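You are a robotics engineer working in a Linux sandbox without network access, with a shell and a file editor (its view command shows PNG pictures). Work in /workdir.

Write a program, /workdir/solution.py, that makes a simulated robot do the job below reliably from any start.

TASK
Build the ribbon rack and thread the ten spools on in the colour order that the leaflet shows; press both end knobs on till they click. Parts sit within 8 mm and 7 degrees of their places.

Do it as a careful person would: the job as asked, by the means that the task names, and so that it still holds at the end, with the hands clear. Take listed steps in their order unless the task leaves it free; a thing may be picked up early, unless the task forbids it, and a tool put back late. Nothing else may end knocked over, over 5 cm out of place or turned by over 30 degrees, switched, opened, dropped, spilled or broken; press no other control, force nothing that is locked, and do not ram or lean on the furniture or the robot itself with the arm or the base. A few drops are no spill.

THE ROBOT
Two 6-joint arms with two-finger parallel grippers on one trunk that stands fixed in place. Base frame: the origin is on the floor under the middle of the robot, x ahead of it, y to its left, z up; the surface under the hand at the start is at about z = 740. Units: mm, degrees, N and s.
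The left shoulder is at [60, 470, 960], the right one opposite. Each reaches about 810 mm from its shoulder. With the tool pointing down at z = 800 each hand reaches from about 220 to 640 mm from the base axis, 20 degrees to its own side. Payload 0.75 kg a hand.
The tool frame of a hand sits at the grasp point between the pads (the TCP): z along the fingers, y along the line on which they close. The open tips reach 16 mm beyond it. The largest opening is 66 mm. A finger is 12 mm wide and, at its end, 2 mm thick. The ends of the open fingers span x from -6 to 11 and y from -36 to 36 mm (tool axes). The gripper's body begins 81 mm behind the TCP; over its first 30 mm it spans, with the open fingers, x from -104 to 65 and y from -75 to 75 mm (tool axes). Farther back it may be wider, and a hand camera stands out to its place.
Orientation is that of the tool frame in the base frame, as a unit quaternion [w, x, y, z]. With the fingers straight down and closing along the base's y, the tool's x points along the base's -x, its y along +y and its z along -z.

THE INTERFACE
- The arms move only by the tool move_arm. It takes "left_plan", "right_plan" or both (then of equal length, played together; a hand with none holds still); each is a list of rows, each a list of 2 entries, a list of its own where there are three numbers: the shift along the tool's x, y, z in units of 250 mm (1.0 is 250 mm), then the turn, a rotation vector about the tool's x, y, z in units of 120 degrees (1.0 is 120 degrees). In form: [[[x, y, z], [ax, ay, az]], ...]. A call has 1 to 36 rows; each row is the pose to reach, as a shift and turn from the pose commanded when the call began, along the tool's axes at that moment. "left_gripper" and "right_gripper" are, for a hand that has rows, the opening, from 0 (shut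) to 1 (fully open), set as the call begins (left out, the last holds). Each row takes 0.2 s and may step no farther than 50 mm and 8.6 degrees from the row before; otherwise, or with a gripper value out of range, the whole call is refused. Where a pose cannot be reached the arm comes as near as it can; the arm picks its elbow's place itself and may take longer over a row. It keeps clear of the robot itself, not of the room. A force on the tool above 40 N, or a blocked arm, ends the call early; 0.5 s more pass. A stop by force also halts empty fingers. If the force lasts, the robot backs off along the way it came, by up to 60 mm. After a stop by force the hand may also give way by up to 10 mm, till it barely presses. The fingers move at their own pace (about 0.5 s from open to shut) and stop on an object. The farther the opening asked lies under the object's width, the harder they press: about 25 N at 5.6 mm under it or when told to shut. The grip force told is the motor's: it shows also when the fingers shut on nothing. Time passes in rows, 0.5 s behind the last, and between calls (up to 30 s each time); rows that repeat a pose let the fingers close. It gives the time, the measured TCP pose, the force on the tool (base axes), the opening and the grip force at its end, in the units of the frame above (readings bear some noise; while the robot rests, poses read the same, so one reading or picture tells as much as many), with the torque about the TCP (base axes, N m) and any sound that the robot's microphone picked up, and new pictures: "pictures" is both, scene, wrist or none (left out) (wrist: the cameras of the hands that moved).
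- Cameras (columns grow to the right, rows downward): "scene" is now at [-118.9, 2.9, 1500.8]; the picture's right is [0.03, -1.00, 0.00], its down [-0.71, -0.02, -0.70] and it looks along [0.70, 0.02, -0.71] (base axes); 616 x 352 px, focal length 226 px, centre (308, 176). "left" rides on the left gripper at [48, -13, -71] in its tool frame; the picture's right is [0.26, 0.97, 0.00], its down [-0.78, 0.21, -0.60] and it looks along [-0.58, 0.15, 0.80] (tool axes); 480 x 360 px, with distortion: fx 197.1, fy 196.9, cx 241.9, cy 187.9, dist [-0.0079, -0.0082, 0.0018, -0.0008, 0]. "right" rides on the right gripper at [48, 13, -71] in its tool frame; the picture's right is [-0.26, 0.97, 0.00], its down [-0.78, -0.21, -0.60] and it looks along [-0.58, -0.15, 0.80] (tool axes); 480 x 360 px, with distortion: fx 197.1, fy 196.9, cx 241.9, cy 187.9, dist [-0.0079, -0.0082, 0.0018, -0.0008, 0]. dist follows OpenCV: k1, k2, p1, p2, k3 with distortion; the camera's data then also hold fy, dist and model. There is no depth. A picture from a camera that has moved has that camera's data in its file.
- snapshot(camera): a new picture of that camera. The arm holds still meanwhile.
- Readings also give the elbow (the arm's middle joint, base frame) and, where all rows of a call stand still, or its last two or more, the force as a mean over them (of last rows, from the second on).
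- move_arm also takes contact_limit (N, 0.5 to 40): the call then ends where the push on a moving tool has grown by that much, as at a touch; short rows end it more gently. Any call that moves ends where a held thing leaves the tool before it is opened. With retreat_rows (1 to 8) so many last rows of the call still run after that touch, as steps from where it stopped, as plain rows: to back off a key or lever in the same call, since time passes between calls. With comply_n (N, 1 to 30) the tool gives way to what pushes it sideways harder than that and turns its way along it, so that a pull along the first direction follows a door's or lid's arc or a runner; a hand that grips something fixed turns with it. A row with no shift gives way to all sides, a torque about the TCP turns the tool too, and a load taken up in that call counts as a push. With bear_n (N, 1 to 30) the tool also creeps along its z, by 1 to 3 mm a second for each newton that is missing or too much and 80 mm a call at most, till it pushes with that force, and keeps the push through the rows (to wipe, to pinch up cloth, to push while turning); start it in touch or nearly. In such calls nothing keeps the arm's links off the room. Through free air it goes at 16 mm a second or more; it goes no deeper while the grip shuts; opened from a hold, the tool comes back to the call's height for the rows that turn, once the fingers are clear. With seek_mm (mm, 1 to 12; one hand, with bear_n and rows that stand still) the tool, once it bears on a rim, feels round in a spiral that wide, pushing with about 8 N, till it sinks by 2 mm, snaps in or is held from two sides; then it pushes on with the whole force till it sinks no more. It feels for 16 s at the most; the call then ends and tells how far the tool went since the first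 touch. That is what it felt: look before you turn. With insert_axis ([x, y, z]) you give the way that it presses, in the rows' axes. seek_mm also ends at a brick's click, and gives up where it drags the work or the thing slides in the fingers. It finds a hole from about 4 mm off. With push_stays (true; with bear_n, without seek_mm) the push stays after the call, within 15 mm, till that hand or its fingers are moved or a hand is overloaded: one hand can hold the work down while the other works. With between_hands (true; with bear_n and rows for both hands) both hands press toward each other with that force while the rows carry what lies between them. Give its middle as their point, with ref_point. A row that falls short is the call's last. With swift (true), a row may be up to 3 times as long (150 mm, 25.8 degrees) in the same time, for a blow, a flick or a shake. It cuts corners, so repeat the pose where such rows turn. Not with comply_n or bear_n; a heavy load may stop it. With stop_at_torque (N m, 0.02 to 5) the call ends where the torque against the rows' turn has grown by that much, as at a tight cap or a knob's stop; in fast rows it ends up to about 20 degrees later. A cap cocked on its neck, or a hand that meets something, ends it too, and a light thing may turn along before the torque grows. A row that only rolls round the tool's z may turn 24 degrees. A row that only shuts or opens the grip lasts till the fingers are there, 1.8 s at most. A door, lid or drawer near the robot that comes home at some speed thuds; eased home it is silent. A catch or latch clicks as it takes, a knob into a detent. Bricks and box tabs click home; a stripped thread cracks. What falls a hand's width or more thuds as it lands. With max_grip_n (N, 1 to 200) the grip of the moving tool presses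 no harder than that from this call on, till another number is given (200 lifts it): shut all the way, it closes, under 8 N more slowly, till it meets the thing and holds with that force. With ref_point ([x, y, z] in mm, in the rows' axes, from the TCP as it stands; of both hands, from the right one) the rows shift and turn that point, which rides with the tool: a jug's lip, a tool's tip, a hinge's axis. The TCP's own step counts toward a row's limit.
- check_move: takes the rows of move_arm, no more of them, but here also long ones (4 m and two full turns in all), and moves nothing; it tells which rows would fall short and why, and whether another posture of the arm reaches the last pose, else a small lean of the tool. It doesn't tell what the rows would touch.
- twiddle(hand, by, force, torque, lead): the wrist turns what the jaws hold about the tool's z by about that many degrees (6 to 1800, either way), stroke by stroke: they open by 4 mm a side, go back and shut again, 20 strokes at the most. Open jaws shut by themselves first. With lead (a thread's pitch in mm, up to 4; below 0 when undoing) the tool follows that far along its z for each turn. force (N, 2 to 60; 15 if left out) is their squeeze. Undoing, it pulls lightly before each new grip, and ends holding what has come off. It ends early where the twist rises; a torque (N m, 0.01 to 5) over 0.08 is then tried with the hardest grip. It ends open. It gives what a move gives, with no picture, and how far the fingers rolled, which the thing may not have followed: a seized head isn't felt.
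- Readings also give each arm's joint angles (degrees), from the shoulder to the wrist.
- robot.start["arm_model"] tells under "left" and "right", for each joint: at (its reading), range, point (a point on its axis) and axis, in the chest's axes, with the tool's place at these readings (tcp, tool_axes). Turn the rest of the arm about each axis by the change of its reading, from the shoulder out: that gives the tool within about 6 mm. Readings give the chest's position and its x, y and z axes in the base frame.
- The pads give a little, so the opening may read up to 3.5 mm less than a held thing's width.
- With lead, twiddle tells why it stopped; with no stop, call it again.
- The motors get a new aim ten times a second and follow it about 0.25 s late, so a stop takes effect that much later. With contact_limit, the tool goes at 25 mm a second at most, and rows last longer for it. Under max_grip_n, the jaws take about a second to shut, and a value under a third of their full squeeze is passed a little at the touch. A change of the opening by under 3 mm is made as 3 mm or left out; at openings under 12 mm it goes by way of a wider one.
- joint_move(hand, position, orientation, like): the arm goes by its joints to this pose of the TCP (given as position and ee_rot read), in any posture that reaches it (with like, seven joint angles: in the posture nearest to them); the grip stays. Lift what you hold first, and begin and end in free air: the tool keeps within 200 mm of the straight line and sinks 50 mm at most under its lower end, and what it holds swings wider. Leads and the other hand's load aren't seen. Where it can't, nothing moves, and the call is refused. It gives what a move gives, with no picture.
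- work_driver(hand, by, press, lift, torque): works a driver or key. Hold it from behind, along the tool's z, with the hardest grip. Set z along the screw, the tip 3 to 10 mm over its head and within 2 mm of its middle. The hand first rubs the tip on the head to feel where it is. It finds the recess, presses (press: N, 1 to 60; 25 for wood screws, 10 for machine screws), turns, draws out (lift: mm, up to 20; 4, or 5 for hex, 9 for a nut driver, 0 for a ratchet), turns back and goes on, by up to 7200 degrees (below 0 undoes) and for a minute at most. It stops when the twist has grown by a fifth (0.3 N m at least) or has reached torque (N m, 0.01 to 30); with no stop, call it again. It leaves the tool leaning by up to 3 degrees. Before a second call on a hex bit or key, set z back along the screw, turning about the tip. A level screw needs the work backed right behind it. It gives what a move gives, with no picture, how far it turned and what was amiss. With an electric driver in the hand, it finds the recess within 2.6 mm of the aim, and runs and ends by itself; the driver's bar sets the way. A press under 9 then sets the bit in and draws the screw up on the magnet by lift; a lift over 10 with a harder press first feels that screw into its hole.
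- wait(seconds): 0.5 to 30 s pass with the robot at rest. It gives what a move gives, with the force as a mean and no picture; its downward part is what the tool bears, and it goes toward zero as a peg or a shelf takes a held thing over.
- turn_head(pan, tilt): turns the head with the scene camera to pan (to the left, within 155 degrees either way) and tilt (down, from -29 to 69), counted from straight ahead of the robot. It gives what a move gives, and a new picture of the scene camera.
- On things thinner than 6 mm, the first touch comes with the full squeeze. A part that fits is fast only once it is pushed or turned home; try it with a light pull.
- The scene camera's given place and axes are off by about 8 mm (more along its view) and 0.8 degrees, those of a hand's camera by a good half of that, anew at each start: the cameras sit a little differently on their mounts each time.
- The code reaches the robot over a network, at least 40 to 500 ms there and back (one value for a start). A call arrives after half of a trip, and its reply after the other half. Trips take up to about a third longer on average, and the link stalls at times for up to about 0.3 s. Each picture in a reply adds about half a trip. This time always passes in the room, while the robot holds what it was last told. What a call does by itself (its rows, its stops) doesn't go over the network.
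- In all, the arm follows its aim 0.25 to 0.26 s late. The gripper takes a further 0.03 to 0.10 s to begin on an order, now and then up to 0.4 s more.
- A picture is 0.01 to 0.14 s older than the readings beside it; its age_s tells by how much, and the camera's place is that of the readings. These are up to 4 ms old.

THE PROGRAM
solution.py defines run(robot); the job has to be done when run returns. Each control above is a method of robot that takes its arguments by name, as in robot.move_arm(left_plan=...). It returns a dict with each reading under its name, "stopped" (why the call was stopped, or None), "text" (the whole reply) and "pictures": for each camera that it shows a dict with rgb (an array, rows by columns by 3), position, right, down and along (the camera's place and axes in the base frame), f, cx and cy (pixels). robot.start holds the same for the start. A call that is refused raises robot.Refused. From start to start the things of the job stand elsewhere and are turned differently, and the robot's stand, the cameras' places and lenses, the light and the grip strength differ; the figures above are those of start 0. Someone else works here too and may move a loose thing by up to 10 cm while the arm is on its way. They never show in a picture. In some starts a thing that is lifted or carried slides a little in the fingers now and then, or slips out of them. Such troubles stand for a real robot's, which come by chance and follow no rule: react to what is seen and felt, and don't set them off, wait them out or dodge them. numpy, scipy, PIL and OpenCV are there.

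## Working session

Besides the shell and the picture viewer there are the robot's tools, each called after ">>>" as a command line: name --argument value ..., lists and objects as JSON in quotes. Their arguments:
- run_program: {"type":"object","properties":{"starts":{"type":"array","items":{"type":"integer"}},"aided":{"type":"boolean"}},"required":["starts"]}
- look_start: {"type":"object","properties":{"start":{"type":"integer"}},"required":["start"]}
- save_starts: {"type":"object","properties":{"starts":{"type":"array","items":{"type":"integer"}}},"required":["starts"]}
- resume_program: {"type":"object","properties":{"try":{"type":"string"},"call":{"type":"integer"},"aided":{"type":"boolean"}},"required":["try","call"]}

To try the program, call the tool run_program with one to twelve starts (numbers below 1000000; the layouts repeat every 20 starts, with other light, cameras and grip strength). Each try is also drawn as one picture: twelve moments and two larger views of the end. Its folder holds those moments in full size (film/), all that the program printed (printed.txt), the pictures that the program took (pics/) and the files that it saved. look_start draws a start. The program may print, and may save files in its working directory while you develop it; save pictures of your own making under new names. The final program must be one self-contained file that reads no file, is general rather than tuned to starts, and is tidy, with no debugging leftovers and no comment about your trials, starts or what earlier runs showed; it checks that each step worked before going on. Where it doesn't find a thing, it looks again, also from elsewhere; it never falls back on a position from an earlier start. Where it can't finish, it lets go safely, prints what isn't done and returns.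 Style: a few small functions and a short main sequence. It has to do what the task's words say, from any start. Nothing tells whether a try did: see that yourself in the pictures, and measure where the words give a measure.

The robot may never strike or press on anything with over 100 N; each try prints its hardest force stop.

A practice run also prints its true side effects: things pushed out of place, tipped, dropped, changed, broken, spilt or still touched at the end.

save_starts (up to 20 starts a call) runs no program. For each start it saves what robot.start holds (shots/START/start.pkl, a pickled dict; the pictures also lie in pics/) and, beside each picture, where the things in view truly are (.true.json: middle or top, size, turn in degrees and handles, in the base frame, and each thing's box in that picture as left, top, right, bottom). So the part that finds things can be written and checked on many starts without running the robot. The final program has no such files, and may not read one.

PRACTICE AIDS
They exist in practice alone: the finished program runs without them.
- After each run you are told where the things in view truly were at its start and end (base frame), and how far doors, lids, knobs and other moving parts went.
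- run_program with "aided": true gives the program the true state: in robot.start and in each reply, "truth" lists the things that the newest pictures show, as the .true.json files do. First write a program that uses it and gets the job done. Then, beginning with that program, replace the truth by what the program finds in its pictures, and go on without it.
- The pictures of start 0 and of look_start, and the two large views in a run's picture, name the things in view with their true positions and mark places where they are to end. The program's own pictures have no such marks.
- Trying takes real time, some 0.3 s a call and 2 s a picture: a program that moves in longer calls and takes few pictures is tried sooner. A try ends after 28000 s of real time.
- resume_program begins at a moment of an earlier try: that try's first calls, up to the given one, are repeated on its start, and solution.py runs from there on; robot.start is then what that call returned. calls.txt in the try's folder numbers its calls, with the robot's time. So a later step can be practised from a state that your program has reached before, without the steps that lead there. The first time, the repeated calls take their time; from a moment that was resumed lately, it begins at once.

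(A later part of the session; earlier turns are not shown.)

```bash
cd /workdir && cat src/b_belief.py src/c_vision.py
```

```text
# ---------------------------------------------------------------- what is believed

class Frame:
    """A node of the tree. Six numbers of the filter's state correct its pose within its parent."""

    def __init__(self, name, parent, local=np.eye(4), shapes=()):
        self.name, self.parent, self.local, self.shapes = name, parent, local, shapes

    @property
    def pose(self):
        return self.parent.pose @ self.local if self.parent else self.local

    def twists(self):
        return twists(self.pose)

    def correct(self, step):
        self.local = self.local @ stepped(step)

    def distance(self, points):
        """How far world points lie outside this frame's shapes."""
        points = placed(inv(self.pose), points)
        return np.min([shape.distance(points) for shape in self.shapes], axis=0)


def spread(mm, degrees):
    return np.r_[np.broadcast_to(mm, 3), np.broadcast_to(degrees, 3)].astype(float)


class Belief:
    """All frames and the covariance of their errors."""

    def __init__(self):
        self.frames, self.cov = [], np.zeros((0, 0))

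    def add(self, frame, doubt):
        self.frames.append(frame)
        self.cov = block_diag(self.cov, np.diag(np.square(doubt)))
        return frame

    def span(self, frame):
        start = 6 * self.frames.index(frame)
        return slice(start, start + 6)

    def jacobian(self, frame):
        """The world twist of a frame for each number of the state."""
        J = np.zeros((6, len(self.cov)))
        while frame:
            J[:, self.span(frame)] = frame.twists()
            frame = frame.parent
        return J

    def relative(self, frame, other):
        """The same as seen from another frame, as shifts and turns along the first one's axes."""
        return solve(twists(frame.pose), self.jacobian(frame) - self.jacobian(other))

    def correct(self, step):
        for frame, part in zip(self.frames, step.reshape(-1, 6)):
            frame.correct(part)

    def loosen(self, frame, doubt, keep=1.):
        """Adds doubt about a frame, after scaling down the doubt that there was."""
        span = self.span(frame)
        self.cov[span] *= keep
        self.cov[:, span] *= keep
        self.cov[span, span] += np.diag(np.square(doubt))

    def attach(self, frame, parent):
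        """Lets a frame ride on another parent from now on."""
        change = np.eye(len(self.cov))
        change[self.span(frame)] = self.relative(frame, parent)
        self.cov = change @ self.cov @ change.T
        frame.local, frame.parent = inv(parent.pose) @ frame.pose, parent

    def put(self, frame, T, doubt):
        frame.local = inv(frame.parent.pose) @ T if frame.parent else T
        self.loosen(frame, doubt, keep=0)

    def bodies(self):
        return [frame for frame in self.frames if frame.shapes]


def render(bodies, eye, rays):
    """Casts rays at several bodies: reach, paint and face of what each meets first."""
    nearest = cast([], eye, rays)
    for k, body in enumerate(bodies):
        T = body.pose
        reach, paint, face = cast(body.shapes, (eye - T[:3, 3]) @ T[:3, :3], rays @ T[:3, :3])
        first = reach < nearest[0]
        for whole, part in zip(nearest, (reach, paint, face + 100 * k)):
            whole[first] = part[first]
    return nearest


# ---------------------------------------------------------------- pictures

def tint(rgb):
    """Colours as log(red / green), log(blue / green) and log brightness."""
    level = np.log(rgb + 6)
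    return np.stack([level[..., 0] - level[..., 1], level[..., 2] - level[..., 1], level.mean(-1)], -1)


def likeness(tints, paint):
    return np.exp(-(((tints - PAINT_MEAN[paint]) / PAINT_SPREAD[paint]) ** 2).sum(-1) / 3)


def camera_pose(shot):
    T = np.eye(4)
    T[:3, :3] = Rotation.from_matrix(np.transpose([shot["right"], shot["down"], shot["along"]])).as_matrix()
    T[:3, 3] = shot["position"]
    return T


class Picture:
    """One picture with its lens. `camera` is a frame, which carries the camera's colour cast."""
    STEP = 3

    def __init__(self, shot, camera):
        self.camera, self.rgb = camera, shot["rgb"].astype(np.float32)
        self.size = np.array(self.rgb.shape[1::-1])
        self.focal = np.array([shot["f"], shot.get("fy", shot["f"])])
        self.centre = np.array([shot["cx"], shot["cy"]]) - .5
        self.dist = np.array(shot.get("dist", np.zeros(5)), float)
        self.pose, self.cast = camera.pose, getattr(camera, "cast", None)
        if self.cast is None:
            tints = self.coarse()[1].reshape(-1, 3)
            self.cast = np.median(tints[tints[:, 2] > np.median(tints[:, 2]) - .3], axis=0) - (.02, -.02, .25)

    def project(self, points):
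        """The pixels of world points; those behind the camera fall outside the picture."""
        seen = (points - self.pose[:3, 3]) @ self.pose[:3, :3]
        x, y = np.moveaxis(np.clip(seen[..., :2] / np.maximum(seen[..., 2:], 1e-6), -2, 2), -1, 0)
        k1, k2, p1, p2, k3 = self.dist
        r = np.minimum(x * x + y * y, 3)
        radial = 1 + r * (k1 + r * (k2 + r * k3))
        return self.centre + self.focal * np.stack([x * radial + 2 * p1 * x * y + p2 * (r + 2 * x * x),
                                                    y * radial + 2 * p2 * x * y + p1 * (r + 2 * y * y)], -1)

    def inside(self, pixels, border=3):
        return ((pixels > border) & (pixels < self.size - 1 - border)).all(-1)

    def colours(self, pixels):
        if not pixels.size:
            return np.zeros(pixels.shape[:2] + (3,))
        return cv2.remap(self.rgb, pixels.astype(np.float32), None, cv2.INTER_LINEAR,
                         borderMode=cv2.BORDER_REPLICATE)

    def coarse(self):
        """A thinned grid of pixels: their rays in the world and their tints."""
        pixels = np.stack(np.meshgrid(*[np.arange(1., n, self.STEP) for n in self.size]), -1)
        flat = cv2.undistortPoints(((pixels - self.centre) / self.focal).reshape(-1, 1, 2), np.eye(3), self.dist)
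        rays = unit(np.c_[flat[:, 0], np.ones(len(flat))]) @ self.pose[:3, :3].T
        return rays, tint(cv2.blur(self.rgb, (self.STEP, self.STEP))[1::self.STEP, 1::self.STEP])

    def balance(self, bodies):
        """Takes the colour cast from the mat, where enough of it shows."""
        rays, tints = self.coarse()
        paint = render(bodies, self.pose[:3, 3], rays[::7])[1]
        mat = tints.reshape(-1, 3)[::7][paint == PAINT["mat"]]
        if len(mat) > 30:
            self.cast = self.camera.cast = np.median(mat, axis=0) - PAINT_MEAN[PAINT["mat"]]


class Evidence:
    """What a picture says for poses of one body: colours that nothing else explains, and outlines."""

    def __init__(self, picture, body, others):
        self.picture, self.body, picture.pose = picture, body, picture.camera.pose
        rays, tints = picture.coarse()
        tints = tints - picture.cast
        depth, paint, _ = (a.reshape(tints.shape[:2]) for a in render(others, picture.pose[:3, 3], rays))
        explained = np.where(paint == PAINT["any"], .3, likeness(tints, paint))
        self.depth, self.gain = depth, np.zeros((len(PAINTS),) + depth.shape)
        for own in np.unique(body.skin[2]):
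            self.gain[own] = cv2.GaussianBlur(likeness(tints, own) - explained, (0, 0), .6)
        smooth = cv2.GaussianBlur(np.log(picture.rgb + 20), (0, 0), .8)
        slope = cv2.Sobel(smooth, -1, 1, 0) + 1j * cv2.Sobel(smooth, -1, 0, 1)
        grain = (slope ** 2).sum(-1) / ((abs(slope) ** 2).sum(-1) + .05)
        self.grain = cv2.GaussianBlur(grain.real, (0, 0), 1) + 1j * cv2.GaussianBlur(grain.imag, (0, 0), 1)

    def sample(self, points):
        """Pixels of points, their cells in the thinned grid, and whether they are in sight."""
        exact = self.picture.project(points)
        pixels = np.clip(exact, 0, self.picture.size - 2)
        cells = tuple(np.moveaxis((pixels[..., ::-1] + .5) // Picture.STEP, -1, 0).astype(int))
        near = norm(points - self.picture.pose[:3, 3], axis=-1) < self.depth[cells] + 10
        return pixels, cells, near & self.picture.inside(exact)

    def colour(self, poses, every=1):
        """The gain in colour and the area in sight, both as shares of the area that faces the camera."""
        points, normals, paints = (column[::every] for column in self.body.skin)
        points = placed(poses, points)
        area = np.maximum(np.sum((self.picture.pose[:3, 3] - points) @ poses[:, :3, :3] * normals, -1), 0)
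        area /= area.sum(-1, keepdims=True) + 1e-9
        _, cells, seen = self.sample(points)
        return (area * seen * self.gain[(paints,) + cells]).sum(-1), (area * seen).sum(-1)

    def outline(self, poses, every=1):
        """How well the picture's edges run along those of the body, from -1 to 1."""
        eye = placed(inv(poses[0]), self.picture.pose[None, :3, 3])[0]
        points, tangents = (np.vstack(a) for a in zip(*[shape.edges(eye) for shape in self.body.shapes]))
        some = np.linspace(0, len(points) - 1, 140 // every).astype(int)
        pixels, _, seen = self.sample(placed(poses, points[some]))
        run = unit(self.picture.project(placed(poses, points[some] + tangents[some] / 10)) - pixels) @ (1, 1j)
        grain = self.grain[tuple(np.moveaxis(pixels[..., ::-1] + .5, -1, 0).astype(int))]
        return (-(grain * run.conj() ** 2).real * seen).mean(-1)


def merit(evidences, poses, every=1):
    """What several pictures say for each pose, by the part of the body that they show."""
    total, sight = 0, .7
    for evidence in evidences:
        gain, seen = evidence.colour(poses, every)
        total, sight = total + gain + evidence.outline(poses, every), sight + seen
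    return total / sight


def climb(score, cov, count=200, rounds=9):
    """The step that scores best within a Gaussian doubt, by the cross-entropy method."""
    random = np.random.default_rng(0)
    values, vectors = np.linalg.eigh(cov)
    scale = vectors * np.sqrt(np.maximum(values, 0))
    mean, shape = np.zeros(len(cov)), 1.5 * np.eye(len(cov))
    for _ in range(rounds):
        draws = random.multivariate_normal(mean, shape, count)
        best = draws[np.argsort(.002 * (draws ** 2).sum(1) - score(draws @ scale.T))[:count // 8]]
        mean, shape = best.mean(0), .8 * np.cov(best.T) + .2 * shape
    return scale @ mean


# ---------------------------------------------------------------- fitting edges

class Edges:
    """The samples of model edges that a picture should show, and the picture's edge beside each."""
    CREASED = [PAINT["white"], PAINT["wood"]]

    def __init__(self, picture, bodies, wanted):
        self.picture, self.wanted, eye = picture, wanted, picture.pose[:3, 3]
        found = []
        for k, body in enumerate(wanted):
            T = body.pose
            points, tangents = (np.vstack(a) for a in zip(*[s.edges((eye - T[:3, 3]) @ T[:3, :3]) for s in body.shapes]))
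            found.append((np.full(len(points), k), points, placed(T, points), tangents @ T[:3, :3].T))
        owner, local, points, tangents = (np.concatenate(column) for column in zip(*found))
        rays = unit(points - eye)
        across = np.cross(rays, tangents)
        keep = picture.inside(picture.project(points), 5) & (norm(across, axis=1) > .3)
        owner, local, points, rays, across = owner[keep], local[keep], points[keep], rays[keep], unit(across[keep])
        beside = unit(rays + np.array([-1.4, -.15, .15, 1.4])[:, None, None] * across / picture.focal[0])
        reach, paint, face = (a.reshape(4, -1) for a in render(bodies, eye, beside.reshape(-1, 3)))
        keep = (reach[1:3].max(0) > norm(points - eye, axis=1) - .6) & (paint != PAINT["hand"]).all(0)
        keep &= (paint[0] == paint[1]) & (paint[2] == paint[3])
        keep &= (paint[0] != paint[3]) | (face[0] != face[3]) & np.isin(paint[0], self.CREASED)
        self.owner, self.local, self.paints = owner[keep], local[keep], paint[::3, keep, None]
        self.pixels = picture.project(points[keep])
        run = unit(picture.project(points[keep] + np.cross(across[keep], rays[keep]) / 10) - self.pixels)
        self.normals = run[:, ::-1] * (-1, 1)

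    def match(self, reach):
        """Looks up to `reach` pixels to each side of each sample for an edge between the right colours."""
        offsets = np.arange(-21, 22) / 2
        line = self.pixels[:, None] + offsets[:, None] * self.normals[:, None]
        run = self.normals[:, None, ::-1] * (1, -1)
        rgb = np.mean([self.picture.colours(line + k * run) for k in (-.8, 0, .8)], axis=0)
        tints, offsets = tint(rgb) - self.picture.cast, offsets[4:-4]
        steep = norm(rgb[:, 6:-2] - rgb[:, 2:-6], axis=2)
        before, after = self.paints
        change = tints[:, 8:] - tints[:, :-8]
        due = unit((PAINT_MEAN[after] - PAINT_MEAN[before]) * (2, 2, .35))
        known = (before != after) & (before * after != 0)
        fit = np.where(known, np.maximum((unit(change * (2, 2, .35)) * due).sum(2), 0), 1)
        fit *= np.tanh(norm(change * (2, 2, 1), axis=2) / .4) * np.exp(-.5 * (offsets / reach[:, None]) ** 2)
        fit *= (.25 + likeness(tints[:, :-8], before)) * (.25 + likeness(tints[:, 8:], after))
        peaks = (steep[:, 1:-1] >= steep[:, :-2]) & (steep[:, 1:-1] > np.maximum(steep[:, 2:], 6))
        fit = fit[:, 1:-1] * peaks * (abs(offsets[1:-1]) <= reach[:, None])
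        rows, best = np.arange(len(fit)), fit.argmax(1)
        left, top, right = (steep[rows, best + k] for k in range(3))
        shift = offsets[best + 1] + np.clip(.25 * (left - right) / np.minimum(left - 2 * top + right, -1e-6), -1, 1)
        self.found = self.pixels + shift[:, None] * self.normals
        self.weights = np.where(fit[rows, best] > .08, np.minimum(fit[rows, best], 1), 0)

    def linear(self, k, body):
        """For one body's samples: which they are, their pixels per world twist, and how far off each lies."""
        own = np.flatnonzero(self.owner == k)
        points = placed(body.pose, self.local[own])
        pixels = self.picture.project(points + np.vstack([np.zeros(3), .01 * np.eye(3)])[:, None])
        slope = 100 * ((pixels[1:] - pixels[0]) * self.normals[own]).sum(-1).T
        return own, np.c_[slope, np.cross(points, slope)], ((self.found[own] - pixels[0]) * self.normals[own]).sum(1)


class Fit:
    """One update of the filter by one picture. `agreement` tells for each body how many of its edge
    samples were due in the picture and which share of them was found."""

    def __init__(self, belief, picture):
        self.belief, self.picture = belief, picture
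        self.state, self.cov, self.agreement = np.zeros(len(belief.cov)), belief.cov, {}

    def move(self, state):
        self.belief.correct(state - self.state)
        self.state, self.picture.pose = state, self.picture.camera.pose

    def doubt(self, body):
        """How many pixels the body may lie from where it is drawn."""
        points = placed(body.pose, body.skin[0][::5])
        points = points[self.picture.inside(self.picture.project(points), -20)]
        J = self.belief.jacobian(body) - self.belief.jacobian(self.picture.camera)
        moves = np.dstack([np.zeros((len(points), 1, 1)) + np.eye(3), np.cross(points[:, None], np.eye(3))])
        mm = np.sqrt(np.einsum("nij,jk,nik->n", moves, J @ self.cov @ J.T, moves))
        pixels = mm / norm(points - self.picture.pose[:3, 3], axis=1) * self.picture.focal[0]
        return np.median(pixels) if len(points) else 0

    def search(self, body):
        """Brings a body near its place in the picture, from wherever the doubt allows."""
        others = [b for b in self.belief.bodies() if b is not body and b.parent is not body]
        evidence = Evidence(self.picture, body, others)
        J = self.belief.relative(body, self.picture.camera)
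        cov = J @ self.cov @ J.T
        step = climb(lambda steps: merit([evidence], body.pose @ stepped(steps)), cov)
        self.move(self.state + self.cov @ J.T @ solve(cov + 1e-6 * np.eye(6), step))

    def solve(self, edges, scale, ignored=()):
        """One Gauss-Newton step toward the matched edges."""
        prior = self.belief.cov
        information, pull = np.zeros_like(prior), np.zeros(len(prior))
        camera = self.belief.jacobian(self.picture.camera)
        for k, body in enumerate(edges.wanted):
            own, rows, miss = edges.linear(k, body)
            weights = edges.weights[own] / (1 + (miss / scale[own]) ** 2) ** 1.5
            if body not in ignored:
                self.agreement[body] = len(own), np.sum((weights > 0) & (abs(miss) < 1)) / max(len(own), 1)
            if len(own) > 5 and body not in ignored:
                weights *= 4 / (1 + weights.sum() / 50)
                J = self.belief.jacobian(body) - camera
                information += J.T @ (rows.T * weights @ rows) @ J
                pull += J.T @ (rows.T @ (weights * miss))
        cov = solve(np.eye(len(prior)) + prior @ information, prior)
        self.cov = (cov + cov.T) / 2
        self.move(self.cov @ (pull + information @ self.state))

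    def refine(self, wanted):
        """Fits some bodies by their edges. Those that the picture doesn't bear out are left as they were."""
        doubts = np.clip([2.5 * self.doubt(body) for body in wanted], 3, 8)
        for share in (1, .6, .3):
            edges = Edges(self.picture, self.belief.bodies(), wanted)
            reach = np.maximum(share * doubts, 2)[edges.owner]
            edges.match(reach)
            for sharpness in (2, 3, 4):
                self.solve(edges, reach / sharpness)
        self.solve(edges, reach / 3, [body for body in wanted if self.agreement[body][1] < .4])

    def run(self, kit, parts):
        if self.doubt(kit) > 4:
            self.search(kit)
            self.picture.balance(self.belief.bodies())
            self.refine([kit])
        for part in parts:
            if self.doubt(part) > 5:
                self.search(part)
        self.refine([kit] + parts)
        self.belief.cov = self.cov
        self.judge()

    def judge(self):
        """Sorts the bodies that should show clearly into those that are there and those that are not."""
        bodies = self.belief.bodies()
        rays, tints = self.picture.coarse()
        _, paint, face = render(bodies, self.picture.pose[:3, 3], rays)
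        alike = likeness(tints.reshape(-1, 3) - self.picture.cast, paint)
        self.present, self.absent, self.colour = set(), set(), {}
        for body, (count, share) in self.agreement.items():
            cells = (face // 100 == bodies.index(body)) & (paint != PAINT["any"])
            if count >= 15 and cells.sum() >= 10:
                self.colour[body] = colour = alike[cells].mean()
                if share >= .4 and colour > .35:
                    self.present.add(body)
                elif share < .3 or colour < .25:
                    self.absent.add(body)
```

```bash
cd /workdir && cat src/d_arm.py src/e_parts.py
```

```text
# ---------------------------------------------------------------- the arms

UPPER_ARM, FOREARM, WRIST = np.array([59.55, 0, 299.95]), 300, 199.75
JOINT_AXES = np.array([Z, Y, Y, X, Y, X])
LINKS = [np.eye(4), np.eye(4), pose(UPPER_ARM, -90 * Y), np.eye(4), pose(FOREARM * X), np.eye(4)]
TOOL = pose(WRIST * X, 90 * Y)
LOWEST, HIGHEST = np.array([(-100, -50, 24, -168, 14, -168), (100, 66, 150, 168, 110, 168)])
LEVERS = np.array([9, 9, 6, 2.5, 3.5, 1.5])  # about how many mm a degree of each joint counts for
FOREARM_SHAPES = [box("hand", (-50, 345), around(0, 45), around(0, 45), None)]
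OPEN = 66


def chain(angles):
    """The frames of the six joints and of the tool, seen from the shoulder."""
    frames, T = [], np.eye(4)
    for link, axis, turn in zip(LINKS, JOINT_AXES, np.moveaxis(angles, -1, 0)):
        T = T @ link @ turned(axis, turn)
        frames.append(T)
    return frames + [T @ TOOL]


def joint_angles(T):
    """The inverse of chain, elbow up and wrist bent forward. Too far a pose gets a straight elbow."""
    T = T @ inv(TOOL)
    x, y, z = np.moveaxis(T[..., :3, 3], -1, 0)
    upper, offset = norm(UPPER_ARM), np.arctan2(*UPPER_ARM[::2])
    span = np.minimum(norm(T[..., :3, 3], axis=-1), upper + FOREARM - 1e-6)
    rise = np.arccos(np.clip((upper ** 2 + span ** 2 - FOREARM ** 2) / (2 * upper * span), -1, 1))
    bend = np.arccos(np.clip((span ** 2 - upper ** 2 - FOREARM ** 2) / (2 * upper * FOREARM), -1, 1))
    arm = np.degrees([np.arctan2(y, x), np.arctan2(np.hypot(x, y), z) - rise - offset, bend + offset])
    W = inv(turned(Z, arm[0]) @ turned(Y, arm[1] + arm[2] - 90)) @ T
    wrist = [np.arctan2(W[..., 1, 0], -W[..., 2, 0]), np.arccos(np.clip(W[..., 0, 0], -1, 1)),
             np.arctan2(W[..., 0, 1], W[..., 0, 2])]
    return np.moveaxis(np.concatenate([arm, np.degrees(wrist)]), 0, -1)


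def strain(angles):
    """0 for an easy posture, growing toward the joints' limits and infinite beyond them."""
    room = np.minimum(angles - LOWEST, HIGHEST - angles)
    return np.where(room.min(-1) < 0, np.inf, (np.maximum(1 - room / (10, 8, 25, 30, 20, 20), 0) ** 2).sum(-1))


def between(A, B, count):
    """Poses on the straight way from A to B, without A."""
    return A @ stepped(np.linspace(0, 1, count + 1)[1:, None] * gap(B, A))


def friction(angles, direction):
    """How far each joint's command is expected to lie ahead of the joint, while it moves one way."""
    load = norm(chain(angles)[4][..., :2, 3], axis=-1, keepdims=True) / 400 - 1
    return ((0, -.95, -.4, 0, 0, 0) + load * (0, -.75, -.4, 0, 0, 0)
            + direction * ((.3, .65, .4, .15, .15, .22) + load * (.1, .75, .3, 0, 0, 0)))


class Joints(Frame):
    """The tool where the joints place it. The filter corrects the joints' zeros."""

    def __init__(self, name, parent):
        super().__init__(name, parent)
        self.angles, self.zeros = np.zeros((2, 6))

    def twists(self):
        frames = self.parent.pose @ self.frames
        return np.transpose([twists(T)[:, 3:] @ axis for T, axis in zip(frames, JOINT_AXES)])

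    def correct(self, step):
        self.zeros = self.zeros + step
        self.frames = np.array(chain(self.angles + self.zeros))
        self.local = self.frames[-1]


class Arm:
    """One arm: its frames in the belief, and moves that make up for the friction of its joints."""
    PLAY = spread(.7, .25)

    def __init__(self, robot, side, belief):
        self.robot, self.side, self.belief = robot, side, belief
        model, chest = robot.start["arm_model"][side], np.array(robot.start["chest position"])
        self.origin = pose(chest + model["point"][1])
        self.shoulder = belief.add(Frame(side + " shoulder", None, self.origin), spread(4, .3))
        self.joints = belief.add(Joints(side + " joints", self.shoulder), (1, 1, 1, 2.5, 3, 4))
        self.tool = belief.add(Frame(side + " hand", self.joints), self.PLAY)
        self.mount = inv(self.read_pose(robot.start)) @ camera_pose(robot.start["pictures"][side])
        self.camera = belief.add(Frame(side + " camera", self.tool, self.mount), spread(2, .45))
        self.camera.cast = self.held = None
        self.learned, self.direction = np.zeros((3, 6)), np.zeros(6, int)
        self.read(robot.start)
        self.command = self.aim = self.angles

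    @property
    def angles(self):
        return self.joints.angles

    def read_pose(self, reply):
        turn = Rotation.from_quat(np.roll(reply[self.side + "_ee_rot"], -1)).as_rotvec(degrees=True)
        return pose(reply[self.side + "_position"], turn)

    def read(self, reply):
        shot = reply["pictures"].get(self.side)
        T = camera_pose(shot) @ inv(self.mount) if shot else self.read_pose(reply)
        angles = joint_angles(inv(self.origin) @ T)
        keep = np.exp(-norm((angles - self.angles) * LEVERS) / 300 - .01)
        self.tool.correct((keep - 1) * gap(self.tool.local, np.eye(4)))
        self.belief.loosen(self.tool, self.PLAY * np.sqrt(1 - keep ** 2), keep)
        self.joints.angles = angles
        self.joints.correct(0)
        self.opening, self.force = reply[self.side + "_opening"], np.array(reply[self.side + "_contact_force"])
        self.tool.shapes, self.shot = hand_shapes(round(self.opening)), shot

    def angles_for(self, T):
        """The joint readings at which the tool truly stands at T."""
        return joint_angles(inv(self.shoulder.pose) @ T @ inv(self.tool.local)) - self.joints.zeros

    def pose_at(self, angles):
        return self.shoulder.pose @ chain(angles + self.joints.zeros)[-1] @ self.tool.local

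    def forearm(self):
        return Frame("forearm", self.shoulder, self.joints.frames[3], FOREARM_SHAPES)

    def synchronise(self):
        """Commands the present posture outright, so that the commanded pose is known."""
        T = self.origin @ chain(self.angles)[-1]
        self.command = self.aim = self.angles
        self.read(self.robot.joint_move(hand=self.side, position=T[:3, 3].tolist(),
                                        orientation=np.roll(Rotation.from_matrix(T[:3, :3]).as_quat(), 1).tolist()))

    def commands(self, path):
        """The path with each joint's friction added, by the way in which that joint is moving."""
        lag, last, commands = self.command - self.angles, self.angles, []
        self.moved = np.zeros(6, bool)
        for angles in path:
            moving = abs(angles - last) * LEVERS > .45
            self.direction = np.where(moving, np.sign(angles - last), self.direction).astype(int)
            self.moved |= moving
            ahead = friction(angles, self.direction) + self.learned[self.direction, range(6)]
            lag, last = np.where(self.moved, ahead, lag), np.where(moving, angles, last)
            commands.append(last + lag)
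        return commands

    def send(self, commands, opening=None, look=False, **options):
        """Plays joint commands as rows. Returns the last reply."""
        poses = [chain(self.command)[-1]]
        for T in chain(np.array(commands))[-1]:
            step = gap(T, poses[-1])
            poses += list(between(poses[-1], T, int(max(norm(step[:3]) / 48, norm(step[3:]) / 8.3)) + 1))
        if opening is not None:
            options[self.side + "_gripper"] = float(np.clip(opening / OPEN, 0, 1))
        for first in range(0, len(poses) - 1, 36):
            steps = [gap(T, poses[first]) for T in poses[first + 1:first + 37]]
            options[self.side + "_plan"] = [[(s[:3] / 250).tolist(), (s[3:] / 120).tolist()] for s in steps]
            if look and first + 37 >= len(poses):
                options["pictures"] = "wrist"
            reply = self.robot.move_arm(**options)
            self.read(reply)
            self.command = joint_angles(poses[first + len(steps)])
            if reply["stopped"] or "out of reach" in reply["text"]:
                self.command = self.angles
                return False
        return True

    def follow(self, path, **options):
        """Goes along postures through free air and learns the friction from where it ends."""
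        self.aim = path[-1]
        arrived = self.send(self.commands(path), **options)
        if arrived:
            surprise = np.clip(self.aim - self.angles, -.7, .7) * self.moved
            self.learned[self.direction, range(6)] += (.4, .4, .4, .25, .25, .25) * surprise
        return arrived

    def settle(self, tolerance=1., point=np.zeros(3)):
        """Corrects what the last move left over, until a point of the tool's frame is where it should be."""
        for _ in range(6):
            miss = gap(chain(self.angles)[-1] @ pose(point), chain(self.aim)[-1] @ pose(point))
            if max(norm(miss[:3]), 1.2 * norm(miss[3:])) < tolerance or not self.follow([self.aim]):
                break

    def line(self, T, pace=25):
        """The postures of a straight move to T, at `pace` mm a row."""
        step = gap(T, self.tool.pose)
        return self.angles_for(between(self.tool.pose, T, int(max(norm(step[:3]), 4 * norm(step[3:])) / pace) + 1))

    def glide(self, postures, pace=40):
        """The postures of a move by the joints through some postures, eased at both ends."""
        corners = np.array([self.angles, *postures])
        way = np.r_[0, np.cumsum(norm(np.diff(corners, axis=0) * np.maximum(LEVERS, 4.5), axis=1) + 1e-6)]
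        share = np.linspace(0, 1, int(1.3 * way[-1] / pace) + 2)[1:]
        along = way[-1] * (share - .1 * np.sin(2 * np.pi * share))
        return np.transpose([np.interp(along, way, joint) for joint in corners.T])


# ---------------------------------------------------------------- parts and their grips

DOWN = turned(Y, 180)
HALF_TURNS = pose(turn=180 * np.array([0 * X, Z, X, Y]))
ROLLS = turned(Y, np.arange(0, 360, 15))
TIP = FINGER[0][0]


class Part(Frame):
    """A body with its ways to look the same, to lie on a flat top and to be gripped."""

    def __init__(self, name, parent, local, shapes, symmetries=(), rests=(), grips=()):
        super().__init__(name, parent, local, shapes)
        size = np.ptp(np.vstack([shape.corners for shape in shapes]), axis=0)
        self.skin = skin(shapes, np.sqrt(size @ np.roll(size, 1) / 130))
        self.model, self.symmetries, self.rests = shapes, np.array(symmetries), rests
        self.grips, self.widths, self.costs = (np.array([grip[k] for grip in grips]) for k in range(3))


def grip(place, heading, pitch, depth):
    """A tool pose from above, turned by `heading`, pitched about the line on which the fingers close,
    with the tips `depth` beyond a place."""
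    return pose(place, heading * Z) @ DOWN @ turned(Y, pitch) @ pose((depth - TIP) * Z)


def drum_grips(y, width, headings, depths):
    return [(grip(y * Y, heading, pitch, depth), width, (pitch / 70) ** 2 + (max(depths) - depth) / 10)
            for heading in headings for pitch in range(-75, 76, 15) for depth in depths]


def make_upright(kit):
    grips = [(grip((0, 0, 72), 0, pitch, 14), 42, (pitch / 40) ** 2) for pitch in range(-50, 51, 10)]
    return Part("upright", kit, pose(UPRIGHT_HOME), upright_shapes(), HALF_TURNS[:2], [0 * X], grips)


def make_tie(kit):
    grips = [(grip((x, 0, 4), 0, pitch, 10), 7.6, (pitch / 60) ** 2 + abs(x) / 40)
             for x in (-20, 0, 20) for pitch in range(-75, 76, 15)]
    return Part("tie bar", kit, pose(TIE_HOME), tie_shapes(), HALF_TURNS, [0 * X, 90 * X], grips)


def make_rod(kit, home):
    return Part("rod", kit, pose(home), rod_shapes(), ROLLS, [2.2 * X], drum_grips(-75, 11, (90, -90), (7, 11)))


def make_knob(kit, home):
    return Part("knob", kit, pose(home), knob_shapes(), ROLLS, [0 * X, 90 * X, -90 * X],
                drum_grips(0, 24, (90, -90), (3, 6, 9)))


def make_spool(kit, colour):
    symmetries = np.concatenate([ROLLS, HALF_TURNS[1] @ ROLLS])
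    return Part(colour + " spool", kit, pose((*SPOOL_HOMES[colour], 23.4)), spool_shapes(colour), symmetries,
                [0 * X, 90 * X], drum_grips(0, 47, (90,), (7, 13)))


@functools.cache
def hand_points(opening):
    """Points all over the hand, closer together on the fingers."""
    shapes = hand_shapes(opening)
    pitches = [24] * 4 + [6, 14] * 2
    return np.vstack([points for shape, pitch in zip(shapes, pitches)
                      for points in (shape.corners, skin([shape], pitch)[0])])


def clearance(bodies, poses, points, far=25):
    """For each pose: how near points that ride on it come to the bodies, up to `far`."""
    world = placed(poses, points).reshape(-1, 3)
    nearest = np.full(len(poses), float(far))
    for body in bodies:
        T = body.pose
        corners = placed(T, np.vstack([shape.corners for shape in body.shapes]))
        near = np.flatnonzero(world[:, 2] < corners[:, 2].max() + far)
        near = near[(abs(world[near, :2] - (corners.max(0) + corners.min(0))[:2] / 2)
                     < np.ptp(corners, axis=0)[:2] / 2 + far).all(1)]
        local = (world[near] - T[:3, 3]) @ T[:3, :3]
        for shape in body.shapes:
            close = ((local > shape.corners.min(0) - far) & (local < shape.corners.max(0) + far)).all(1)
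            np.minimum.at(nearest, near[close] // len(points), shape.distance(local[close]))
    return nearest


def crowding(room):
    """The cost of passing something at this distance."""
    return np.where(room < .3, np.inf, 3 * np.maximum(1 - room / 9, 0) ** 2 + .3 * (1 - room / 25))
```

```bash
cd /workdir && cat src/f_bench.py src/g_handling.py src/z_main.py solution.py devtools.py
```

```text
# ---------------------------------------------------------------- the bench

class Failure(Exception):
    """A step did not work out."""


PARKED = np.array([0, -15, 105, 0, 85, 0.])


class Bench:
    """The robot, the kit and what is known about them."""

    def __init__(self, robot):
        self.robot, self.belief, self.pictures = robot, Belief(), []
        self.arms = [Arm(robot, side, self.belief) for side in ("left", "right")]
        self.kit = self.belief.add(Part("kit", None, pose((0, 0, TABLE_HEIGHT + MAT_THICKNESS)), kit_shapes()),
                                   spread(0, 0))
        self.room = Frame("room", self.kit, shapes=room_shapes())
        self.upright, self.tie = make_upright(self.kit), make_tie(self.kit)
        self.rods = [make_rod(self.kit, home) for home in ROD_HOMES]
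        self.knobs = [make_knob(self.kit, home) for home in KNOB_HOMES]
        self.spools = {colour: make_spool(self.kit, colour) for colour in SPOOL_HOMES}
        self.parts = [self.upright, self.tie, *self.rods, *self.knobs, *self.spools.values()]
        for part in self.parts:
            self.belief.add(part, spread(1, (1, .01, 1)))
        self.upright.shapes = self.tie.shapes = ()

    def other(self, arm):
        return self.arms[arm is self.arms[0]]

    def at(self, *place):
        """A point of the kit's frame in the world."""
        return (self.kit.pose @ (*place, 1))[:3]

    # Seeing

    def observe(self, shot, camera):
        """Updates the belief from a picture."""
        picture = Picture(shot, camera)
        fit = Fit(self.belief, picture)
        fit.run(self.kit, [part for part in self.parts if part.shapes])
        if self.kit in fit.present:
            picture.balance(self.belief.bodies())
            from_kit = inv(self.kit.pose)
            picture.camera = Frame(camera.name, self.kit, from_kit @ picture.pose)
            picture.hands = [Frame("hand", self.kit, from_kit @ arm.tool.pose, arm.tool.shapes) for arm in self.arms]
            self.pictures = self.pictures[-7:] + [picture]
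        return fit

    def look(self, arm):
        shot, arm.shot = arm.shot or self.robot.snapshot(camera=arm.side)["pictures"][arm.side], None
        return self.observe(shot, arm.camera)

    def find_kit(self):
        """Finds the mat with its base in a picture of the head's camera."""
        shot = self.robot.turn_head(pan=0, tilt=55)["pictures"]["scene"]
        camera = self.belief.add(Frame("head camera", None, camera_pose(shot)), spread((7, 7, 12), .8))
        evidence = Evidence(Picture(shot, camera), self.kit, [arm.tool for arm in self.arms])
        grid = np.array(list(itertools.product(range(350, 750, 20), range(-200, 500, 20), [self.kit.pose[2, 3]])))
        poses = np.concatenate([pose(grid, yaw * Z) for yaw in (-12, 0, 12)])
        self.belief.put(self.kit, poses[evidence.colour(poses)[0].argmax()], spread((10, 10, 2), (.2, .2, 5)))
        return self.observe(shot, camera)

    def view(self, arm, target, distance, unlike=(), room=20, subject=None, along=-Z):
        """Takes a picture of a point from this far, along a line unlike some others."""
        sight = unit(arm.camera.local[:3, :3] @ (0, -.25, 1))
        turns = np.array(list(itertools.product(range(0, 360, 20), range(-60, 51, 10), (-20, 0, 20))))
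        poses = turned(Z, turns[:, 0]) @ turned(Y, 180 + turns[:, 1]) @ turned(X, turns[:, 2])
        poses = pose(target) @ poses @ pose(-arm.camera.local[:3, 3] - distance * sight)
        lines, angles = poses[:, :3, :3] @ sight, arm.angles_for(poses)
        cost = self.cost(arm, poses, margin=room) + (angle(lines, along) / 60) ** 2 + norm(angles - arm.angles, axis=1) / 250
        cost += sum(2 * np.exp(-(angle(lines, line) / 30) ** 2) for line in unlike)
        cost += 2 * (render([b for b in self.obstacles(arm) if b is not subject], target, -lines)[0] < distance)
        self.travel(arm, angles[self.best(cost)], look=True)
        return self.look(arm), lines[cost.argmin()]

    def locate(self, part, middle, radius, pictures):
        """The likeliest pose of a part that lies near a point, and what the pictures say for it."""
        part.shapes = part.model
        others = [body for body in [self.kit] + self.parts if body is not part and body.shapes]
        evidences = [Evidence(picture, part, others + picture.hands) for picture in pictures]
        random = np.random.default_rng(len(pictures))
        places = np.c_[middle[:2] + random.uniform(-radius, radius, (20000, 2)), np.zeros(20000)]
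        kit = placed(inv(self.kit.pose), places)
        places[:, 2] = self.at(0, 0, 0)[2] + np.where(within(kit, BASE), BASE_TOP, -MAT_THICKNESS * ~within(kit, MAT))
        poses = []
        for rest in part.rests:
            lying = pose(turn=rest)
            lift = -placed(lying, np.vstack([shape.corners for shape in part.shapes]))[:, 2].min()
            poses.append(pose(places + lift * Z, np.outer(random.uniform(0, 360, len(places)), Z)) @ lying)
        poses = np.concatenate(poses)
        for count, every, jitter in ((4000, 23, 4), (600, 7, 2.5), (150, 3, 1.5), (150, 1, 1), (150, 1, .5)):
            poses = poses[np.argsort(-merit(evidences, poses, every))[:count]]
            steps = random.normal(size=(3, count, 6)) * spread(jitter, (jitter / 5, jitter / 5, jitter))
            shaken = pose(poses[:, :3, 3] + steps[..., :3], steps[..., 3:]) @ pose(-poses[:, :3, 3]) @ poses
            poses = np.concatenate([poses, *shaken])
        merits = merit(evidences, poses)
        return poses[merits.argmax()], merits.max()

    # Moving

    def obstacles(self, arm, ignore=()):
        other = self.other(arm)
        bodies = [body for body in self.belief.bodies() if body not in (arm.tool, arm.held, *ignore)]
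        return [self.room, other.forearm()] + bodies

    def cost(self, arm, poses, opening=None, ignore=(), margin=0):
        """How bad each tool pose is for the joints and for the hand's room; infinite where it can't be."""
        cost = strain(arm.angles_for(poses))
        good = np.isfinite(cost)
        points = hand_points(round(arm.opening if opening is None else opening))
        cost[good] += crowding(clearance(self.obstacles(arm, ignore), poses[good], points, 25 + margin) - margin)
        return cost

    @staticmethod
    def best(cost):
        if not np.isfinite(cost).any():
            raise Failure("no hand reaches there")
        return np.unravel_index(cost.argmin(), cost.shape) if cost.ndim > 1 else cost.argmin()

    def travel(self, arm, goal, **options):
        """Moves to a posture by the joints, over whatever is in the way."""
        points = hand_points(round(max(arm.opening, options.get("opening") or 0)))
        if arm.held:
            points = np.vstack([points, placed(arm.held.local, arm.held.skin[0])])
        start, up = arm.angles, np.array([0, -1, 0, 0, 0, 0])
        routes = [[start + first * up, goal + last * up, goal]
                  for first, last in itertools.product((0, 6, 14, 28), repeat=2)]
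        routes += [[np.r_[start[0], PARKED[1:3], start[3:]], np.r_[goal[0], PARKED[1:3], goal[3:]], goal + 10 * up, goal]]
        costs = []
        for route in routes:
            path = arm.glide(route, 20)
            room = clearance(self.obstacles(arm), arm.pose_at(path), points)
            ends = np.minimum(room[0] + .3 * norm((path - start) * LEVERS, axis=1),
                              room[-1] + .3 * norm((path - goal) * LEVERS, axis=1))
            costs.append(len(path) + 8 * np.maximum(np.minimum(ends, 20) - room, 0).max() + 1e4 * (room < np.minimum(ends, 4)).any())
            if costs[-1] == len(path) and len(costs) == 1:
                break
        if min(costs) > 1e4:
            raise Failure("no free way")
        if not arm.follow(arm.glide(routes[np.argmin(costs)]), **options):
            raise Failure("the arm was stopped on its way")

    def park(self, arm):
        self.travel(arm, PARKED)

    def slide(self, arm, T, pace=15, **options):
        """Moves the tool straight to a pose through free air."""
        if not arm.follow(arm.line(T, pace), **options):
            raise Failure("the arm was stopped on its way")


# ---------------------------------------------------------------- picking and placing

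HOVER = 70


def back(mm):
    return pose(-mm * Z)


def grip_costs(bench, arm, part, poses, opening, ignore=()):
    """The cost of each grip (columns) in each of a part's symmetric stances (rows), over some poses
    of the part. At the last of these the hand also has to come or go."""
    cost = np.zeros(len(part.symmetries) * len(part.grips))
    tools = [(T @ part.symmetries[:, None] @ part.grips).reshape(-1, 4, 4) for T in poses]
    cost += (angle(tools[-1][:, :3, 2], -Z) / 70) ** 4
    for T, weight in [(T, 1 / len(tools)) for T in tools] + [(tools[-1] @ back(mm), .3) for mm in (HOVER / 2, HOVER)]:
        good = cost < 8
        cost[~good] = np.inf
        cost[good] += weight * bench.cost(arm, T[good], opening, ignore)
    return cost.reshape(len(part.symmetries), -1)


def choose(bench, part, goals):
    """The hand, its pose on the part and the part's width there that best suit picking and placing."""
    options = []
    for arm in bench.arms:
        other = bench.other(arm).tool
        take = grip_costs(bench, arm, part, [pose(40 * Z) @ part.pose, part.pose], min(part.widths[0] + 20, OPEN), [other])
        give = grip_costs(bench, arm, part, goals, part.widths[0] + 10, [part, other])
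        total = take.min(0) + give.min(0) + part.costs
        k = total.argmin()
        options.append((total[k], arm, part.symmetries[take[:, k].argmin()] @ part.grips[k], part.widths[k]))
    return options[bench.best(np.array([option[0] for option in options]))][1:]


def holds(arm, width):
    return width - 4.5 < arm.opening < width + 2


def pick(bench, part, goals):
    """Picks a part up and returns the arm that holds it."""
    arm, hold, width = choose(bench, part, goals)
    bench.park(bench.other(arm))
    bench.travel(arm, arm.angles_for(part.pose @ hold @ back(HOVER)), opening=OPEN, look=True)
    if part not in bench.look(arm).present:
        raise Failure(f"the {part.name} is not where it was")
    bench.slide(arm, part.pose @ hold @ back(22), opening=width + 20, look=True)
    if part in bench.look(arm).absent:
        raise Failure(f"the {part.name} is not where it was")
    bench.slide(arm, part.pose @ hold @ back(4), 10)
    arm.settle(2)
    bench.slide(arm, part.pose @ hold, 5)
    arm.settle(1.3)
    arm.send([arm.command] * 3, opening=0)
    if not holds(arm, width):
        raise Failure(f"the fingers missed the {part.name}")
    bench.belief.attach(part, arm.tool)
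    bench.belief.loosen(part, spread(1.5, 2))
    arm.held, arm.width = part, width
    bench.slide(arm, pose(45 * Z) @ arm.tool.pose, 10, look=True)
    bench.look(arm)
    return arm


def stance(bench, arm, goals):
    """The symmetric stance in which the held part is best brought to some poses."""
    part = arm.held
    cost = sum(bench.cost(arm, T @ part.symmetries @ inv(part.local), arm.width + 10) for T in goals)
    tools = goals[-1] @ part.symmetries @ inv(part.local)
    cost += .3 * bench.cost(arm, tools @ back(HOVER), arm.width + 10) + len(goals) * (angle(tools[:, :3, 2], -Z) / 70) ** 4
    return part.symmetries[bench.best(cost)]


def tool_for(arm, T):
    """Where the tool has to be for its part to be at T."""
    return T @ inv(arm.held.local)


def release(bench, arm, parent, doubt):
    part, arm.held = arm.held, None
    bench.belief.attach(part, parent)
    bench.belief.loosen(part, doubt)
    arm.send([arm.command] * 2, opening=arm.width + 14)
    bench.slide(arm, arm.tool.pose @ back(HOVER), 15, look=True)
    return bench.look(arm)


# ---------------------------------------------------------------- the job

def survey(bench):
    """Finds the kit, calibrates both arms on it and finds the parts that stand about freely."""
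    for arm in bench.arms:
        arm.synchronise()
        arm.follow(arm.glide([PARKED]))
    bench.find_kit()
    left, right = bench.arms
    for arm, spots in ((right, [(-90, -200), (-20, -270), (-100, -230)]), (left, [(-60, -20), (-90, 130), (30, 140), (-20, 170)])):
        lines = []
        for spot in spots:
            lines.append(bench.view(arm, bench.at(*spot, 10), 310, lines, room=90)[1])
        if arm is right:
            bench.park(arm)
    for part in (bench.upright, bench.tie):
        T, score = bench.locate(part, part.pose[:3, 3], 170, bench.pictures[-4:])
        bench.belief.put(part, T, spread(3, 2))
        print(part.name, score, gap(T, bench.kit.pose))
    bench.look(left)


def run(robot):
    bench = Bench(robot)
    survey(bench)
import sys; sys.path.insert(0, '/workdir')
from devtools import *
import main as m
from main import *
def run(robot):
    rec = Recorder(robot); instrument(m, rec)
    bench = Bench(rec); survey(bench); checkpoint(bench, 'survey')
    part = bench.upright
    goals = [bench.kit.pose @ pose(z * Z) for z in (BASE_TOP + 15, SLOT_FLOOR)]
    arm = m.pick(bench, part, goals)
    log('grip', gap(part.local, np.eye(4)))
    S = stance(bench, arm, goals)
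    bench.travel(arm, arm.angles_for(tool_for(arm, goals[0] @ S)), look=True)
    bench.look(arm); log(gap(part.pose, bench.kit.pose))
    other = bench.other(arm)
    bench.view(other, bench.at(-30, -22, 35), 190, room=30, subject=part, along=unit(np.array([.4, 1, -.7])))
    log(gap(part.pose, bench.kit.pose))
    for k in range(2):
        bench.slide(arm, tool_for(arm, bench.kit.pose @ pose((BASE_TOP + 5) * Z) @ S), 5); arm.settle(.7)
        bench.look(arm); log(gap(part.pose, bench.kit.pose)); bench.look(other); log(gap(part.pose, bench.kit.pose))
    checkpoint(bench, 'above')
"""Development helpers: recording, overlays, replay, checkpoints."""
import sys, os, pickle, time, glob, traceback, copy
import numpy as np, cv2
np.set_printoptions(suppress=True, precision=2, linewidth=200)
import re
STD = re.compile(r'^(time|left_|right_|chest|head pan|left joints allow|right joints allow)')
def notes(r): return ' | '.join(l for l in r.get('text', '').split('\n') if not STD.match(l))
def pack(r):
    r = dict(r); r['pictures'] = {k: dict(p, rgb=cv2.imencode('.png', p['rgb'])[1]) for k, p in r.get('pictures', {}).items()}
    return r
def unpack(r):
    r = dict(r); r['pictures'] = {k: dict(p, rgb=cv2.imdecode(p['rgb'], 1)) for k, p in r.get('pictures', {}).items()}
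    return r
class Recorder:
    def __init__(s, robot, first=0):
        s.robot, s.start, s.Refused, s.calls = robot, robot.start, robot.Refused, first
        s.file = open('replies.pkl', 'wb'); pickle.dump(('start', {}, pack(robot.start)), s.file); s.reply = robot.start
    def __getattr__(s, name):
        f = getattr(s.robot, name)
        def call(**kw):
            try: r = f(**kw)
            except s.Refused as e:
                print('REFUSED', name, e); raise
            s.calls += 1; s.reply = r
            pickle.dump((name, kw, pack(r)), s.file); s.file.flush()
            if name != 'snapshot' and (notes(r) or r.get('stopped')): log(f'  [{s.calls}] {name}', {k: v for k, v in kw.items() if 'plan' not in k}, r.get('stopped'), '::', notes(r)[:400])
            return r
        return call
def records(folder):
    f = open(folder + '/replies.pkl', 'rb'); out = []
    while True:
        try: out.append(pickle.load(f))
        except Exception: return out
def overlay(m, fit, name, s=2):
    p = fit.picture
    im = cv2.resize(p.rgb.astype(np.uint8)[..., ::-1], None, fx=s, fy=s, interpolation=cv2.INTER_CUBIC)
    try:
        e = m.Edges(p, fit.belief.bodies(), list(fit.agreement)); e.match(np.full(len(e.owner), 2.))
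        good = (e.weights > 0) & (np.linalg.norm(e.found - e.pixels, axis=1) < 1)
        for u, g in zip(e.pixels, good):
            cv2.circle(im, tuple(np.round(((u + .5) * s - .5) * 16).astype(int)), 14, (0, 255, 0) if g else (0, 0, 255), -1, cv2.LINE_AA, 4)
    except Exception as ex: print('overlay', ex)
    if 'head' not in p.camera.name: im = cv2.rotate(im, cv2.ROTATE_180)
    cv2.imwrite(name, im, [cv2.IMWRITE_JPEG_QUALITY, 88])
def brief(fit):
    return ' '.join(f'{b.name.split()[0]}:{n}/{a:.2f}/{fit.colour.get(b, -1):.2f}{"" if b in fit.present else "!" if b in fit.absent else "?"}' for b, (n, a) in fit.agreement.items() if b in fit.absent or b.name == 'kit' or b in FOCUS or 'hand' in getattr(b.parent, 'name', ''))
FOCUS = []

def instrument(m, rec):
    """Logs looks, failures and lags of a run."""
    os.makedirs('ov', exist_ok=True); lags = []
    observe = m.Bench.observe
    def obs(self, shot, camera):
        t = time.time(); fit = observe(self, shot, camera)
        log(f'[{rec.calls}] {camera.name} {time.time()-t:.1f}s', brief(fit)); overlay(m, fit, f'ov/{rec.calls:03d}.jpg')
        return fit
    m.Bench.observe = obs
    follow = m.Arm.follow
    def fol(self, path, **kw):
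        before = self.angles; ok = follow(self, path, **kw)
        lags.append((self.side, before, self.aim, self.command, self.angles, self.direction.copy(), self.moved.copy(), ok, len(path)))
        pickle.dump(lags, open('lags.pkl', 'wb'))
        log(f'   [{rec.calls}] {self.side[0]} n{len(path)} miss', (self.pose_at(self.angles)[:3, 3] - self.pose_at(self.aim)[:3, 3]).round(1), 'q', self.angles.round(), 'F', self.force, 'open', self.opening)
        return ok
    m.Arm.follow = fol
    pick = m.pick
    def pk(bench, part, *a, **k):
        FOCUS[:] = [part]; log('== pick', part.name); return pick(bench, part, *a, **k)
    m.pick = pk
def log(*a):
    with open('log.txt', 'a') as f: print(*a, file=f)
def checkpoint(bench, name, **extra):
    rec = bench.robot; pics = bench.pictures
    for o in [bench] + bench.arms: o.robot = None
    bench.pictures = []
    pickle.dump((rec.calls, bench, extra), open(f'ck_{name}.pkl', 'wb'))
    bench.pictures = pics
    for o in [bench] + bench.arms: o.robot = rec
    log('## checkpoint', name, 'call', rec.calls)
def restore(path, rec=None):
    calls, bench, extra = pickle.load(open('/workdir/runs/' + path, 'rb'))
    if rec: rec.calls = calls
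    for o in [bench] + bench.arms: o.robot = rec
    return bench
```

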